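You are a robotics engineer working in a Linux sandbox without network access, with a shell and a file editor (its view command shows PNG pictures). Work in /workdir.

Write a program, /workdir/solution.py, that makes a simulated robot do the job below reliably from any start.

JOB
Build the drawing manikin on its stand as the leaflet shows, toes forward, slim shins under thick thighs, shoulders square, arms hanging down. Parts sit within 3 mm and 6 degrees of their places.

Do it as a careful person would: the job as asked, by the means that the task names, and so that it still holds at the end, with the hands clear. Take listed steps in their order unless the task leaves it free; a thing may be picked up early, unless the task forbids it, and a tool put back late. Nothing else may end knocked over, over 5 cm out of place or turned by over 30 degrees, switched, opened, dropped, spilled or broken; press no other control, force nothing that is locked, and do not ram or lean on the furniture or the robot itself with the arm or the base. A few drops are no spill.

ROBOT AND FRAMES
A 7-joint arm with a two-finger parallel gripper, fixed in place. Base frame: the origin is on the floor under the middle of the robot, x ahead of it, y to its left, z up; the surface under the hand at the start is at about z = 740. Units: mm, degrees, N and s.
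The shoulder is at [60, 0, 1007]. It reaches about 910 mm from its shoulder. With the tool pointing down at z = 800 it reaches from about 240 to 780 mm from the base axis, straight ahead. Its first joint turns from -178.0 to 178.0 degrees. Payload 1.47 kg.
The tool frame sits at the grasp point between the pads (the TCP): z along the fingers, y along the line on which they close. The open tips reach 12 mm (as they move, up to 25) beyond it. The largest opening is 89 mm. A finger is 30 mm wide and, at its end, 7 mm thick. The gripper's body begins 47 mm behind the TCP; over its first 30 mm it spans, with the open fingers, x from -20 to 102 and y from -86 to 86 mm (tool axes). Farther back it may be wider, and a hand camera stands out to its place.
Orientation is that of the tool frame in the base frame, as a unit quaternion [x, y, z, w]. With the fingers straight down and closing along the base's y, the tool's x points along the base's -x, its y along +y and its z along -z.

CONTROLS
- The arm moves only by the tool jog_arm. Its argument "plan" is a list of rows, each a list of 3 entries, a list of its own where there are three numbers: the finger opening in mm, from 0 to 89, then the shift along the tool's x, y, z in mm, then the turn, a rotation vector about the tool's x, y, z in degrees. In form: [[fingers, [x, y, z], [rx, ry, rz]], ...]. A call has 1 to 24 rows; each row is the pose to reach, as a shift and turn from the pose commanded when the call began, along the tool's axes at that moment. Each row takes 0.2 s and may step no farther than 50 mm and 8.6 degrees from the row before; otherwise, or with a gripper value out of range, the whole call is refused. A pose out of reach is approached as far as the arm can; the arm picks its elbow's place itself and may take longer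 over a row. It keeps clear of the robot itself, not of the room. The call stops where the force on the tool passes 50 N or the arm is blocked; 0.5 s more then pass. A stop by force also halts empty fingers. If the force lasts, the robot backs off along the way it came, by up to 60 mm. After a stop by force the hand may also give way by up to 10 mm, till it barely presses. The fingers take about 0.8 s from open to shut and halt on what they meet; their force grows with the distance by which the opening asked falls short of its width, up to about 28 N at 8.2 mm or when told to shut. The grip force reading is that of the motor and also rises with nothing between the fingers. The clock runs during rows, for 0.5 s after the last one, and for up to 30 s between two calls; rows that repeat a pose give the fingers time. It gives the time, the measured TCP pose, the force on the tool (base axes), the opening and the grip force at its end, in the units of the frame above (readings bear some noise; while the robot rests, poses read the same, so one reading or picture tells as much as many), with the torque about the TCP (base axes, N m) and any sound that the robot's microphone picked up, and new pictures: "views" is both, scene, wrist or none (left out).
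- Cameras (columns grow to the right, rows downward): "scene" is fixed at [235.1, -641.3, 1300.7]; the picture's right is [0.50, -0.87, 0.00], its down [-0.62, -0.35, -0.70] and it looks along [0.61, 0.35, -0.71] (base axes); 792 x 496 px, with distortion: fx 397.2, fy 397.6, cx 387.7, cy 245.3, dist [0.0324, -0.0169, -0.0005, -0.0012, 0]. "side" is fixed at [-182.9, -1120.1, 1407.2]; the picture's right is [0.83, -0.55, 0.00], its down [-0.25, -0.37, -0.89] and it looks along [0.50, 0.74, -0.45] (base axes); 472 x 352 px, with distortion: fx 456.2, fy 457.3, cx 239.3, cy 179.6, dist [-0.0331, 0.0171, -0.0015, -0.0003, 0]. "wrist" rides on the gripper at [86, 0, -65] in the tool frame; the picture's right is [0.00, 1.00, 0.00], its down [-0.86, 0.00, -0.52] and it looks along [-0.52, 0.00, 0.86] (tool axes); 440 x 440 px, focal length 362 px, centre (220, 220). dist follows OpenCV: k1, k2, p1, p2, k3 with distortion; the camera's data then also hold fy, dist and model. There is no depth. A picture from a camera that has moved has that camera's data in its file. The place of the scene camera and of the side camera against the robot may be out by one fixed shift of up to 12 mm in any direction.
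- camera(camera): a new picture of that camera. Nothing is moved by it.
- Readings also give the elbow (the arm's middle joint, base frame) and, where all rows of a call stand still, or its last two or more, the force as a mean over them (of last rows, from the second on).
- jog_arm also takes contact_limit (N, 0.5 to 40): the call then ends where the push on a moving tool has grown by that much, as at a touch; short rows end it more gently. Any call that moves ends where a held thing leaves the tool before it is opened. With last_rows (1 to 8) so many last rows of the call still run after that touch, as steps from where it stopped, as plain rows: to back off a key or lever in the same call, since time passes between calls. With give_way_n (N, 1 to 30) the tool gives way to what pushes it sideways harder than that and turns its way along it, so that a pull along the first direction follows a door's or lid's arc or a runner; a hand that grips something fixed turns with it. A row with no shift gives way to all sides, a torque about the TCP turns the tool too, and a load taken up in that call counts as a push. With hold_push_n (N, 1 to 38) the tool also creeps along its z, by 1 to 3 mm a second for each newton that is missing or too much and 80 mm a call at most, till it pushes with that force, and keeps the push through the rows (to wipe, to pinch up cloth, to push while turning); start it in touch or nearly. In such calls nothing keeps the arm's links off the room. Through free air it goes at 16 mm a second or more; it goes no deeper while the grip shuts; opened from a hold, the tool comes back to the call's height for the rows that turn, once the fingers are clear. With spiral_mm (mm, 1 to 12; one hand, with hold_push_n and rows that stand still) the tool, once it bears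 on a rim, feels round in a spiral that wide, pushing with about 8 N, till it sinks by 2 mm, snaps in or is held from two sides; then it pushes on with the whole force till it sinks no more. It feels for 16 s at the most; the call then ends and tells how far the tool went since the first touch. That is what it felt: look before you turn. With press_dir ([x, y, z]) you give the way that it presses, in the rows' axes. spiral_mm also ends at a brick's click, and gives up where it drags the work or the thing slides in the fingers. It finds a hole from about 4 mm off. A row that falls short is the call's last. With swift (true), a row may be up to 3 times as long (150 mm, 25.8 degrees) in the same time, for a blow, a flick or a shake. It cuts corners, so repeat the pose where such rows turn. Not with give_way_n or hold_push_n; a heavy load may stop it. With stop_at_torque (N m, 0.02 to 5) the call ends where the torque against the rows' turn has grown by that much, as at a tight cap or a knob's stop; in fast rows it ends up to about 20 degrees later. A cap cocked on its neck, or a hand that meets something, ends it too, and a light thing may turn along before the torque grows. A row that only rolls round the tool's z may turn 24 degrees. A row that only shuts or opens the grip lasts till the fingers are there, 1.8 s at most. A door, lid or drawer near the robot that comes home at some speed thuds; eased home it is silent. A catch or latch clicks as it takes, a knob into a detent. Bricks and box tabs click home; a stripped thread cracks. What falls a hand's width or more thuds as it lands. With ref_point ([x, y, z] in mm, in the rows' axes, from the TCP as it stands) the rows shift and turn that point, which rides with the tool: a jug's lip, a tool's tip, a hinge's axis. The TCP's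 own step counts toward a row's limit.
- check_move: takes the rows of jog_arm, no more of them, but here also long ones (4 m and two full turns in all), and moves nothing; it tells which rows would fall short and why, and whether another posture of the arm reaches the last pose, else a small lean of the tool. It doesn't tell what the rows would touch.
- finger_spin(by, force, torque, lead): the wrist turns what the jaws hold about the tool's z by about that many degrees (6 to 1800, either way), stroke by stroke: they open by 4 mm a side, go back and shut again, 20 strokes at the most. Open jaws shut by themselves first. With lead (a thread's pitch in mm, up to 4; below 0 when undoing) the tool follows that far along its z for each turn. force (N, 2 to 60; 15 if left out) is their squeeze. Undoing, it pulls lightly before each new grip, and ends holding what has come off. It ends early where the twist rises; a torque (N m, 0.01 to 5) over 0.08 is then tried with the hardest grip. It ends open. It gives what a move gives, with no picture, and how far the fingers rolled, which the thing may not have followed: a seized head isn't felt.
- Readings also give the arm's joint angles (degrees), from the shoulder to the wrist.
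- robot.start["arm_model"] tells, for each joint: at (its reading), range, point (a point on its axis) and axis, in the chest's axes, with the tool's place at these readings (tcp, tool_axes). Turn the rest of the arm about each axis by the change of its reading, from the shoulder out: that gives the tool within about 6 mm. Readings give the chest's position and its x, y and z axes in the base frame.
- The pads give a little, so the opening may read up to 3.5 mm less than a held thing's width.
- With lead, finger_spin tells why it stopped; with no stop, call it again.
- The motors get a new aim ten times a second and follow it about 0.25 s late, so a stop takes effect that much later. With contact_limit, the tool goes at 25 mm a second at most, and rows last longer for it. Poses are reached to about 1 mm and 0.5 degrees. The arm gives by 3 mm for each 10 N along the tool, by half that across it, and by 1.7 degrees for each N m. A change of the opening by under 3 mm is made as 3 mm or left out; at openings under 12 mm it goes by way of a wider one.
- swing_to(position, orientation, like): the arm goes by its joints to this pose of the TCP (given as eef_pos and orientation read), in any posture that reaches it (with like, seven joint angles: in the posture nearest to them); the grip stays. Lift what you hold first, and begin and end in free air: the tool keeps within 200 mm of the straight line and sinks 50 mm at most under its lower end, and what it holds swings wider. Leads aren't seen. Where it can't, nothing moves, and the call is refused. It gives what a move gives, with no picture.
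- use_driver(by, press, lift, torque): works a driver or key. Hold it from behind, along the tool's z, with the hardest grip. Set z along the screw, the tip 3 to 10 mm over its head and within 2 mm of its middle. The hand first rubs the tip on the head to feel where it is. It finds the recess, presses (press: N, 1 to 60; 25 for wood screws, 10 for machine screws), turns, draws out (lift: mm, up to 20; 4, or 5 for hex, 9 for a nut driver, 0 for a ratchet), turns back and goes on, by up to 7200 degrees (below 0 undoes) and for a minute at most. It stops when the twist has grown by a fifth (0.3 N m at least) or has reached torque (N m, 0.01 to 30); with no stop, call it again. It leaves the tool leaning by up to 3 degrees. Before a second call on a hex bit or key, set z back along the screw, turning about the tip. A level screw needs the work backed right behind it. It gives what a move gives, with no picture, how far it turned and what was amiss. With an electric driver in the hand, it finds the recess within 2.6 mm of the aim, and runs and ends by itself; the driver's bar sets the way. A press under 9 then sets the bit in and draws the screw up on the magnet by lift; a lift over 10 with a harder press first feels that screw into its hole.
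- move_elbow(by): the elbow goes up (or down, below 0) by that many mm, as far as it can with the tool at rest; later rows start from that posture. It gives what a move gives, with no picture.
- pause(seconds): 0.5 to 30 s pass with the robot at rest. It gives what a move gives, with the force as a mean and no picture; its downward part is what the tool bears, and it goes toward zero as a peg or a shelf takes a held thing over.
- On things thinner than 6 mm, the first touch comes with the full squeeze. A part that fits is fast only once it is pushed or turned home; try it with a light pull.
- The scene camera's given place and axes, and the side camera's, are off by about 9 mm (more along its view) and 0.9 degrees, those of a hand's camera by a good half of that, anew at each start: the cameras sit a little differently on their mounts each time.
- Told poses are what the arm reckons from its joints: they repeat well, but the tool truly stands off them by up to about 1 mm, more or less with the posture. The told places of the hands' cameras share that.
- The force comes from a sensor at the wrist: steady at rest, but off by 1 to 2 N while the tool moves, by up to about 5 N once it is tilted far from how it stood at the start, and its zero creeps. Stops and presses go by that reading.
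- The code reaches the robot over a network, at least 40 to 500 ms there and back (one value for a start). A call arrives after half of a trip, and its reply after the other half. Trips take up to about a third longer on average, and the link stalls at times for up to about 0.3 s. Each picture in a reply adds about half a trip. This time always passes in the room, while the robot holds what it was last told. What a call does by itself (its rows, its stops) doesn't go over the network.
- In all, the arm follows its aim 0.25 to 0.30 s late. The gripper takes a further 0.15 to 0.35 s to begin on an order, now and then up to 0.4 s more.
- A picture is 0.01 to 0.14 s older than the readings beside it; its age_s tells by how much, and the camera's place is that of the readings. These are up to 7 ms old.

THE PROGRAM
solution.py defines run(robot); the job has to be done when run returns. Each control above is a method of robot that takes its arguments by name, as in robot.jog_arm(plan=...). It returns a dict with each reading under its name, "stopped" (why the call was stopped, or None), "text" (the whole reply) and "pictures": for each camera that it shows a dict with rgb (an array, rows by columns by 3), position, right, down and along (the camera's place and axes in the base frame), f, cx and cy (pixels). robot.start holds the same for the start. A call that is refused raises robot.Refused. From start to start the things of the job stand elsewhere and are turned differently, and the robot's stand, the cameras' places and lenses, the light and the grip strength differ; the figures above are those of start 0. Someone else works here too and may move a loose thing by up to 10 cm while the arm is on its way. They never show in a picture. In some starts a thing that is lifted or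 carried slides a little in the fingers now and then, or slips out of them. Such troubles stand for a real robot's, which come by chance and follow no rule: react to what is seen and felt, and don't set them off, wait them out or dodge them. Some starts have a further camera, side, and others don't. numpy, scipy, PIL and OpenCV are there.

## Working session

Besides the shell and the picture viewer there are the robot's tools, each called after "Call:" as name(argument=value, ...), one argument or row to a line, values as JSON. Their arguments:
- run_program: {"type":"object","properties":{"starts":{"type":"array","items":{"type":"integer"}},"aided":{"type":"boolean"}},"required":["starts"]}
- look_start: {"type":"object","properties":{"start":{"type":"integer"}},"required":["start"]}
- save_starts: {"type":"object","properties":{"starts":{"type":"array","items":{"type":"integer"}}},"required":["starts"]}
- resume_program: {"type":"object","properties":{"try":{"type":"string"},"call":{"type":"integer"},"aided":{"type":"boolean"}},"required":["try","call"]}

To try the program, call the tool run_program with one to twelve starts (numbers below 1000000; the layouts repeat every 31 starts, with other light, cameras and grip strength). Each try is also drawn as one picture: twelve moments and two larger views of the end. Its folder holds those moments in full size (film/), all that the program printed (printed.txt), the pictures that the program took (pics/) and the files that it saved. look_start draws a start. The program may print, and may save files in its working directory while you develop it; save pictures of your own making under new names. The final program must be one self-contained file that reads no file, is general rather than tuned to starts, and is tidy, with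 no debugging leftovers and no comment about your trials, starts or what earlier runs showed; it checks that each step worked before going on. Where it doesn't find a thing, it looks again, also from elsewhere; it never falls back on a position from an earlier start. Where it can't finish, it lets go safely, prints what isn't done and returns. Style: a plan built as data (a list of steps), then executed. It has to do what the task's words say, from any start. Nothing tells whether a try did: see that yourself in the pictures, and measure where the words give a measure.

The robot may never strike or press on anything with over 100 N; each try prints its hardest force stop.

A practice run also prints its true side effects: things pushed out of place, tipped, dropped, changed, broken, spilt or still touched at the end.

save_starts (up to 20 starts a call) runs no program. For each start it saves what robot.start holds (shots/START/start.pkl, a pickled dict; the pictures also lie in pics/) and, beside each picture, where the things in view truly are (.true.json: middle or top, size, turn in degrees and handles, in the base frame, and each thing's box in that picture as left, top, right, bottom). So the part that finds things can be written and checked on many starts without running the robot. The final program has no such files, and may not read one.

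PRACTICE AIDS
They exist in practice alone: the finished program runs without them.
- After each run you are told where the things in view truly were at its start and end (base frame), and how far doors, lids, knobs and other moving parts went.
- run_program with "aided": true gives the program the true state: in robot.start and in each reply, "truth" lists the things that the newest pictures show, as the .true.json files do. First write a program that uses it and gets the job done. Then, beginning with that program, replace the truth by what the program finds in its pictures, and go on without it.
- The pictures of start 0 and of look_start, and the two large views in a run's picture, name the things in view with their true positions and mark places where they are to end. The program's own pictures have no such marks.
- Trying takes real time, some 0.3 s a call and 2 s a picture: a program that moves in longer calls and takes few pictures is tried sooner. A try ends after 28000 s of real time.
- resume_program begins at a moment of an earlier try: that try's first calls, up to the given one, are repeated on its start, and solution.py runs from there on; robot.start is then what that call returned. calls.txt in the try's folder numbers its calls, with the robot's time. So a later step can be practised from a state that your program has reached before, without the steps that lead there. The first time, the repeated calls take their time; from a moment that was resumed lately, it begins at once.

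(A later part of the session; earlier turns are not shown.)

Call:
run_program(
  starts=[4,30,8,9,1,13,21,3],
  aided=true,
)

```text
start 4: the program ran to its end; ended at 303 s after 156 calls; force stops 0; side effects: none; picture: runs/020_start4/film.png
truly, at the start (base frame, mm): manikin stand middle [311.0, 424.0, 774.0], turned 163.0 degrees; manikin foot middle [378.0, 201.0, 757.0], turned 22.0 degrees; manikin shin middle [326.0, 245.0, 791.0], turned -77.0 degrees; manikin thigh middle [466.0, 322.0, 795.0], turned 68.0 degrees; manikin foot middle [295.0, 176.0, 757.0], turned -15.0 degrees; manikin shin middle [566.0, 293.0, 791.0], turned 165.0 degrees; manikin thigh middle [451.0, 85.0, 795.0], turned -140.0 degrees; manikin hips middle [65.0, 431.0, 783.0], turned 81.0 degrees; manikin waist ball middle [107.0, 530.0, 759.0], turned -97.0 degrees; manikin chest middle [479.0, 237.0, 787.0], turned 124.0 degrees; manikin head middle [682.0, 1.0, 754.0], turned -89.0 degrees; manikin arm middle [81.0, 614.0, 757.0], turned 135.0 degrees; manikin arm middle [628.0, 67.0, 757.0], turned -45.0 degrees; manikin work board middle [354.0, 339.0, 750.0], turned -45.0 degrees
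truly, at the end (base frame, mm): manikin stand middle [311.0, 424.0, 774.0], turned 163.0 degrees; manikin foot middle [378.0, 201.0, 757.0], turned 22.0 degrees; manikin shin middle [326.0, 245.0, 791.0], turned -77.0 degrees; manikin thigh middle [466.0, 322.0, 795.0], turned 68.0 degrees; manikin foot middle [295.0, 176.0, 757.0], turned -15.0 degrees; manikin shin middle [566.0, 293.0, 791.0], turned 165.0 degrees; manikin thigh middle [451.0, 85.0, 795.0], turned -140.0 degrees; manikin hips middle [65.0, 431.0, 783.0], turned 81.0 degrees; manikin waist ball middle [107.0, 530.0, 759.0], turned -97.0 degrees; manikin chest middle [479.0, 237.0, 787.0], turned 124.0 degrees; manikin head middle [682.0, 1.0, 754.0], turned -89.0 degrees; manikin arm middle [81.0, 614.0, 757.0], turned 135.0 degrees; manikin arm middle [628.0, 67.0, 757.0], turned -45.0 degrees

start 30: the program ran to its end; ended at 332 s after 155 calls; force stops 0; side effects: none; picture: runs/020_start30/film.png
truly, at the start (base frame, mm): manikin stand middle [380.0, 401.0, 774.0], turned 55.0 degrees; manikin foot middle [256.0, 676.0, 757.0], turned 2.0 degrees; manikin shin middle [309.0, 273.0, 791.0], turned 180.0 degrees; manikin thigh middle [369.0, 589.0, 795.0], turned 162.0 degrees; manikin foot middle [361.0, 232.0, 757.0], turned -32.0 degrees; manikin shin middle [718.0, -48.0, 750.0], turned -142.0 degrees; manikin thigh middle [600.0, 257.0, 795.0], turned -27.0 degrees; manikin hips middle [450.0, 501.0, 783.0], turned 32.0 degrees; manikin waist ball middle [273.0, 477.0, 759.0], turned 121.0 degrees; manikin chest middle [551.0, 312.0, 787.0], turned -41.0 degrees; manikin head middle [514.0, 241.0, 775.0], turned -178.0 degrees; manikin arm middle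 [154.0, 615.0, 757.0], turned 133.0 degrees; manikin arm middle [684.0, 52.0, 757.0], turned -47.0 degrees
truly, at the end (base frame, mm): manikin stand middle [380.0, 401.0, 774.0], turned 55.0 degrees; manikin foot middle [256.0, 676.0, 757.0], turned 2.0 degrees; manikin shin middle [309.0, 273.0, 791.0], turned 180.0 degrees; manikin thigh middle [369.0, 589.0, 795.0], turned 162.0 degrees; manikin foot middle [361.0, 232.0, 757.0], turned -32.0 degrees; manikin shin middle [718.0, -48.0, 750.0], turned -142.0 degrees; manikin thigh middle [600.0, 257.0, 795.0], turned -27.0 degrees; manikin hips middle [450.0, 501.0, 783.0], turned 32.0 degrees; manikin waist ball middle [273.0, 477.0, 759.0], turned 121.0 degrees; manikin chest middle [551.0, 312.0, 787.0], turned -41.0 degrees; manikin head middle [514.0, 241.0, 775.0], turned -178.0 degrees; manikin arm middle [154.0, 615.0, 757.0], turned 133.0 degrees; manikin arm middle [684.0, 52.0, 757.0], turned -47.0 degrees

start 8: the program ran to its end; ended at 267 s after 153 calls; force stops 0; side effects: none; picture: runs/020_start8/film.png
truly, at the start (base frame, mm): manikin stand middle [349.0, 384.0, 774.0], turned -168.0 degrees; manikin foot middle [147.0, 452.0, 757.0], turned 176.0 degrees; manikin shin middle [76.0, 432.0, 791.0], turned 15.0 degrees; manikin thigh middle [342.0, 563.0, 795.0], turned -2.0 degrees; manikin foot middle [730.0, 137.0, 757.0], turned 130.0 degrees; manikin shin middle [390.0, 59.0, 782.0], turned -141.0 degrees; manikin thigh middle [516.0, 303.0, 795.0], turned 128.0 degrees; manikin hips middle [226.0, 246.0, 783.0], turned 64.0 degrees; manikin waist ball middle [147.0, 539.0, 759.0], turned 135.0 degrees; manikin chest middle [375.0, 221.0, 787.0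], turned 9.0 degrees; manikin head middle [452.0, 179.0, 775.0], turned 54.0 degrees; manikin arm middle [117.0, 579.0, 757.0], turned 135.0 degrees; manikin arm middle [663.0, 32.0, 757.0], turned -45.0 degrees; manikin work board middle [389.0, 304.0, 750.0], turned -45.0 degrees
truly, at the end (base frame, mm): manikin stand middle [349.0, 384.0, 774.0], turned -168.0 degrees; manikin foot middle [147.0, 452.0, 757.0], turned 176.0 degrees; manikin shin middle [76.0, 432.0, 791.0], turned 15.0 degrees; manikin thigh middle [342.0, 563.0, 795.0], turned -2.0 degrees; manikin foot middle [730.0, 137.0, 757.0], turned 130.0 degrees; manikin shin middle [390.0, 59.0, 782.0], turned -141.0 degrees; manikin thigh middle [516.0, 303.0, 795.0], turned 128.0 degrees; manikin hips middle [226.0, 246.0, 783.0], turned 64.0 degrees; manikin waist ball middle [147.0, 539.0, 759.0], turned 135.0 degrees; manikin chest middle [375.0, 221.0, 787.0], turned 9.0 degrees; manikin head middle [452.0, 179.0, 775.0], turned 54.0 degrees; manikin arm middle [117.0, 579.0, 757.0], turned 135.0 degrees; manikin arm middle [663.0, 32.0, 757.0], turned -45.0 degrees; manikin work board middle [389.0, 304.0, 750.0], turned -45.0 degrees; manikin leaflet middle [654.0, 444.0, 873.0], turned -46.0 degrees

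start 9: the program ran to its end; ended at 274 s after 152 calls; force stops 0; side effects: none; picture: runs/020_start9/film.png
truly, at the start (base frame, mm): manikin stand middle [520.0, -141.0, 774.0], turned -17.0 degrees; manikin foot middle [500.0, -282.0, 757.0], turned -58.0 degrees; manikin shin middle [543.0, 237.0, 791.0], turned -23.0 degrees; manikin thigh middle [323.0, 158.0, 795.0], turned -25.0 degrees; manikin foot middle [501.0, -552.0, 755.0], turned -10.0 degrees; manikin shin middle [405.0, -427.0, 791.0], turned 16.0 degrees; manikin thigh middle [377.0, -45.0, 795.0], turned -17.0 degrees; manikin hips middle [471.0, 169.0, 783.0], turned 150.0 degrees; manikin waist ball middle [425.0, 38.0, 759.0], turned 99.0 degrees; manikin chest middle [571.0, -393.0, 787.0], turned -180.0 degrees; manikin head middle [423.0, -246.0, 775.0], turned -87.0 degrees; manikin arm middle [439.0, 284.0, 757.0], turned 89.0 degrees; manikin arm middle [421.0, -488.0, 757.0], turned -91.0 degrees; manikin work board middle [428.0, -102.0, 750.0], turned -91.0 degrees; manikin leaflet middle [747.0, -62.0, 873.0], turned -90.0 degrees
truly, at the end (base frame, mm): manikin stand middle [520.0, -141.0, 774.0], turned -17.0 degrees; manikin foot middle [500.0, -282.0, 757.0], turned -58.0 degrees; manikin shin middle [543.0, 237.0, 791.0], turned -23.0 degrees; manikin thigh middle [323.0, 158.0, 795.0], turned -25.0 degrees; manikin foot middle [501.0, -552.0, 755.0], turned -10.0 degrees; manikin shin middle [405.0, -427.0, 791.0], turned 16.0 degrees; manikin thigh middle [377.0, -45.0, 795.0], turned -17.0 degrees; manikin hips middle [471.0, 169.0, 783.0], turned 150.0 degrees; manikin waist ball middle [425.0, 38.0, 759.0], turned 99.0 degrees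; manikin chest middle [571.0, -393.0, 787.0], turned -180.0 degrees; manikin head middle [423.0, -246.0, 775.0], turned -87.0 degrees; manikin arm middle [439.0, 284.0, 757.0], turned 89.0 degrees; manikin arm middle [421.0, -488.0, 757.0], turned -91.0 degrees

start 1: the program ran to its end; ended at 261 s after 149 calls; force stops 0; side effects: none; picture: runs/020_start1/film.png
truly, at the start (base frame, mm): manikin stand middle [648.0, 267.0, 774.0], turned 32.0 degrees; manikin foot middle [443.0, 605.0, 757.0], turned 155.0 degrees; manikin shin middle [459.0, 201.0, 791.0], turned 133.0 degrees; manikin thigh middle [240.0, 401.0, 795.0], turned 72.0 degrees; manikin foot middle [479.0, 267.0, 757.0], turned 51.0 degrees; manikin shin middle [493.0, 150.0, 791.0], turned 106.0 degrees; manikin thigh middle [525.0, 197.0, 795.0], turned 16.0 degrees; manikin hips middle [349.0, 648.0, 783.0], turned 10.0 degrees; manikin waist ball middle [309.0, 316.0, 759.0], turned -11.0 degrees; manikin chest middle [626.0, 30.0, 787.0], turned -42.0 degrees; manikin head middle [647.0, -40.0, 775.0], turned 119.0 degrees; manikin arm middle [274.0, 550.0, 757.0], turned 134.0 degrees; manikin arm middle [814.0, -3.0, 757.0], turned -46.0 degrees
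truly, at the end (base frame, mm): manikin stand middle [648.0, 267.0, 774.0], turned 32.0 degrees; manikin foot middle [443.0, 605.0, 757.0], turned 155.0 degrees; manikin shin middle [459.0, 201.0, 791.0], turned 133.0 degrees; manikin thigh middle [240.0, 401.0, 795.0], turned 72.0 degrees; manikin foot middle [479.0, 267.0, 757.0], turned 51.0 degrees; manikin shin middle [493.0, 150.0, 791.0], turned 106.0 degrees; manikin thigh middle [525.0, 197.0, 795.0], turned 16.0 degrees; manikin hips middle [349.0, 648.0, 783.0], turned 10.0 degrees; manikin waist ball middle [309.0, 316.0, 759.0], turned -11.0 degrees; manikin chest middle [626.0, 30.0, 787.0], turned -42.0 degrees; manikin head middle [647.0, -40.0, 775.0], turned 119.0 degrees; manikin arm middle [274.0, 550.0, 757.0], turned 134.0 degrees; manikin arm middle [814.0, -3.0, 757.0], turned -46.0 degrees; manikin work board middle [543.0, 273.0, 750.0], turned -46.0 degrees
none stand
none arm

start 13: the program ran to its end; ended at 254 s after 145 calls; force stops 0; side effects: none; picture: runs/020_start13/film.png
truly, at the start (base frame, mm): manikin stand middle [528.0, 444.0, 774.0], turned -45.0 degrees; manikin foot middle [300.0, 612.0, 757.0], turned -152.0 degrees; manikin shin middle [417.0, 356.0, 791.0], turned 6.0 degrees; manikin thigh middle [517.0, 315.0, 795.0], turned 158.0 degrees; manikin foot middle [413.0, 519.0, 757.0], turned -145.0 degrees; manikin shin middle [595.0, 511.0, 791.0], turned 90.0 degrees; manikin thigh middle [575.0, 352.0, 795.0], turned 169.0 degrees; manikin hips middle [233.0, 512.0, 783.0], turned -5.0 degrees; manikin waist ball middle [271.0, 416.0, 759.0], turned 173.0 degrees; manikin chest middle [643.0, 398.0, 787.0], turned -62.0 degrees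; manikin head middle [520.0, 179.0, 775.0], turned 166.0 degrees; manikin arm middle [226.0, 689.0, 757.0], turned 135.0 degrees; manikin arm middle [769.0, 138.0, 757.0], turned -45.0 degrees
truly, at the end (base frame, mm): manikin stand middle [528.0, 444.0, 774.0], turned -45.0 degrees; manikin foot middle [300.0, 612.0, 757.0], turned -152.0 degrees; manikin shin middle [417.0, 356.0, 791.0], turned 6.0 degrees; manikin thigh middle [517.0, 315.0, 795.0], turned 158.0 degrees; manikin foot middle [413.0, 519.0, 757.0], turned -145.0 degrees; manikin shin middle [595.0, 511.0, 791.0], turned 90.0 degrees; manikin thigh middle [575.0, 352.0, 795.0], turned 169.0 degrees; manikin hips middle [233.0, 512.0, 783.0], turned -5.0 degrees; manikin waist ball middle [271.0, 416.0, 759.0], turned 173.0 degrees; manikin chest middle [643.0, 398.0, 787.0], turned -62.0 degrees; manikin head middle [520.0, 179.0, 775.0], turned 166.0 degrees; manikin arm middle [226.0, 689.0, 757.0], turned 135.0 degrees; manikin arm middle [769.0, 138.0, 757.0], turned -45.0 degrees; manikin work board middle [496.0, 412.0, 750.0], turned -45.0 degrees
none stand
none shin

start 21: the program ran to its end; ended at 263 s after 141 calls; force stops 0; side effects: none; picture: runs/020_start21/film.png
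truly, at the start (base frame, mm): manikin stand middle [519.0, 417.0, 774.0], turned -79.0 degrees; manikin foot middle [378.0, 222.0, 755.0], turned 157.0 degrees; manikin shin middle [444.0, 259.0, 791.0], turned 165.0 degrees; manikin thigh middle [598.0, 301.0, 795.0], turned -142.0 degrees; manikin foot middle [745.0, 287.0, 757.0], turned 9.0 degrees; manikin shin middle [674.0, 195.0, 791.0], turned 79.0 degrees; manikin thigh middle [518.0, 103.0, 795.0], turned -135.0 degrees; manikin hips middle [359.0, 578.0, 783.0], turned 141.0 degrees; manikin waist ball middle [470.0, 561.0, 759.0], turned 159.0 degrees; manikin chest middle [813.0, 193.0, 787.0], turned 88.0 degrees; manikin head middle [595.0, 97.0, 775.0], turned 152.0 degrees; manikin arm middle [214.0, 625.0, 757.0], turned 135.0 degrees; manikin arm middle [761.0, 79.0, 757.0], turned -45.0 degrees
truly, at the end (base frame, mm): manikin stand middle [519.0, 417.0, 774.0], turned -79.0 degrees; manikin foot middle [378.0, 222.0, 755.0], turned 157.0 degrees; manikin shin middle [444.0, 259.0, 791.0], turned 165.0 degrees; manikin thigh middle [598.0, 301.0, 795.0], turned -142.0 degrees; manikin foot middle [745.0, 287.0, 757.0], turned 9.0 degrees; manikin shin middle [674.0, 195.0, 791.0], turned 79.0 degrees; manikin thigh middle [518.0, 103.0, 795.0], turned -135.0 degrees; manikin hips middle [359.0, 578.0, 783.0], turned 141.0 degrees; manikin waist ball middle [470.0, 561.0, 759.0], turned 159.0 degrees; manikin chest middle [724.0, 229.0, 787.0], turned 91.0 degrees; manikin head middle [595.0, 97.0, 775.0], turned 152.0 degrees; manikin arm middle [214.0, 625.0, 757.0], turned 135.0 degrees; manikin arm middle [761.0, 79.0, 757.0], turned -45.0 degrees; manikin work board middle [486.0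, 351.0, 750.0], turned -45.0 degrees
none stand
none foot
none chest

start 3: the program ran to its end; ended at 269 s after 154 calls; force stops 0; side effects: none; picture: runs/020_start3/film.png
truly, at the start (base frame, mm): manikin stand middle [526.0, 16.0, 774.0], turned 61.0 degrees; manikin foot middle [373.0, 85.0, 757.0], turned -110.0 degrees; manikin shin middle [457.0, -121.0, 791.0], turned 24.0 degrees; manikin thigh middle [333.0, 187.0, 795.0], turned 72.0 degrees; manikin foot middle [290.0, -225.0, 757.0], turned -178.0 degrees; manikin shin middle [536.0, -472.0, 791.0], turned 30.0 degrees; manikin thigh middle [471.0, -212.0, 795.0], turned -62.0 degrees; manikin hips middle [318.0, 261.0, 783.0], turned -140.0 degrees; manikin waist ball middle [537.0, 186.0, 759.0], turned -57.0 degrees; manikin chest middle [343.0, -137.0, 787.0], turned -128.0 degrees; manikin head middle [448.0, -298.0, 775.0], turned 47.0 degrees; manikin arm middle [453.0, 287.0, 757.0], turned 88.0 degrees; manikin arm middle [431.0, -486.0, 757.0], turned -92.0 degrees; manikin work board middle [441.0, -99.0, 750.0], turned -92.0 degrees
truly, at the end (base frame, mm): manikin stand middle [526.0, 16.0, 774.0], turned 61.0 degrees; manikin foot middle [373.0, 85.0, 757.0], turned -110.0 degrees; manikin shin middle [457.0, -121.0, 791.0], turned 24.0 degrees; manikin thigh middle [333.0, 187.0, 795.0], turned 72.0 degrees; manikin foot middle [290.0, -225.0, 757.0], turned -178.0 degrees; manikin shin middle [536.0, -472.0, 791.0], turned 30.0 degrees; manikin thigh middle [471.0, -212.0, 795.0], turned -62.0 degrees; manikin hips middle [318.0, 261.0, 783.0], turned -140.0 degrees; manikin waist ball middle [537.0, 186.0, 759.0], turned -57.0 degrees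; manikin chest middle [343.0, -137.0, 787.0], turned -128.0 degrees; manikin head middle [448.0, -298.0, 775.0], turned 47.0 degrees; manikin arm middle [453.0, 287.0, 757.0], turned 88.0 degrees; manikin arm middle [431.0, -486.0, 757.0], turned -92.0 degrees; manikin work board middle [441.0, -99.0, 750.0], turned -92.0 degrees
```

```bash
cd /workdir/dev; cat > mont.py <<'E'
import numpy as np,cv2
def mont(ims,cols,scale=1,name='/tmp/a.png'):
    ims=[cv2.resize(np.ascontiguousarray(np.clip(i,0,255).astype(np.uint8)),None,fx=scale,fy=scale,interpolation=cv2.INTER_AREA if scale<1 else cv2.INTER_CUBIC) for i in ims]
    ims=[np.dstack([i]*3) if i.ndim==2 else i for i in ims]
    h=max(i.shape[0] for i in ims); w=max(i.shape[1] for i in ims)
    ims=[cv2.copyMakeBorder(i,0,h-i.shape[0],0,w-i.shape[1],cv2.BORDER_CONSTANT) for i in ims]
    while len(ims)%cols: ims.append(ims[0]*0)
    cv2.imwrite(name,np.vstack([np.hstack(ims[i:i+cols]) for i in range(0,len(ims),cols)])[...,::-1])
E
python - <<'E'
import pickle,numpy as np
from mont import mont
np.set_printoptions(precision=2,suppress=True,linewidth=200)
ims=[]
for s in (4,30,8,9,1,13,21,3):
    D=pickle.load(open(f'/workdir/runs/020_start{s}/log.pkl','rb')); L=D['log']
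    print(s,np.abs([l['joints']-l['want'] for l in L]).max(0),np.array([l['pose'][:3,3]-l['aim'][:3,3] for l in L]).std(0),[tuple(l['opt'].tolist()) for l in L[:10] if l['opt'][0] or l['opt'][1] or l['opt'][2]!=1])
    ims+= [L[i]['pic']['rgb'] for i in ((0,4,12) if s in(4,30,8,9) else (2,9,11))]
mont(ims,6,.7)
E
```

```text
4 [15.08  0.4  14.6   0.38  1.78  0.6   1.23] [0.37 0.35 0.28] [(0.0, 0.0, 0.85)]
30 [17.89  0.56 17.9   0.89  2.42  0.6   1.23] [0.55 0.61 0.34] [(20.0, 0.0, 1.0), (0.0, 0.0, 0.85)]
8 [14.16  0.63 14.3   1.14  2.86  0.72  2.07] [0.46 0.38 0.34] [(-20.0, 0.0, 1.0)]
9 [14.21  0.28 14.3   0.54  1.92  0.49  1.01] [0.3  0.51 0.26] [(-20.0, 0.0, 1.0)]
1 [9.04 0.34 9.1  0.56 2.72 0.51 1.27] [0.27 0.39 0.29] [(20.0, 0.0, 1.0), (-90.0, 15.0, 1.0), (-20.0, 0.0, 1.0)]
13 [6.72 0.72 6.7  1.23 3.84 0.62 1.35] [0.46 0.46 0.43] [(60.0, 0.0, 0.85), (20.0, 0.0, 1.0), (20.0, 0.0, 1.0), (-60.0, 0.0, 1.0), (-20.0, 0.0, 1.0), (-20.0, 0.0, 1.0)]
21 [12.16  0.36 12.2   0.66  3.49  0.68  1.26] [0.48 0.38 0.39] [(40.0, 0.0, 1.0), (0.0, -15.0, 0.85)]
3 [11.54  0.29 11.4   0.58  2.37  0.48  1.22] [0.31 0.5  0.26] [(-20.0, 0.0, 1.0)]
```

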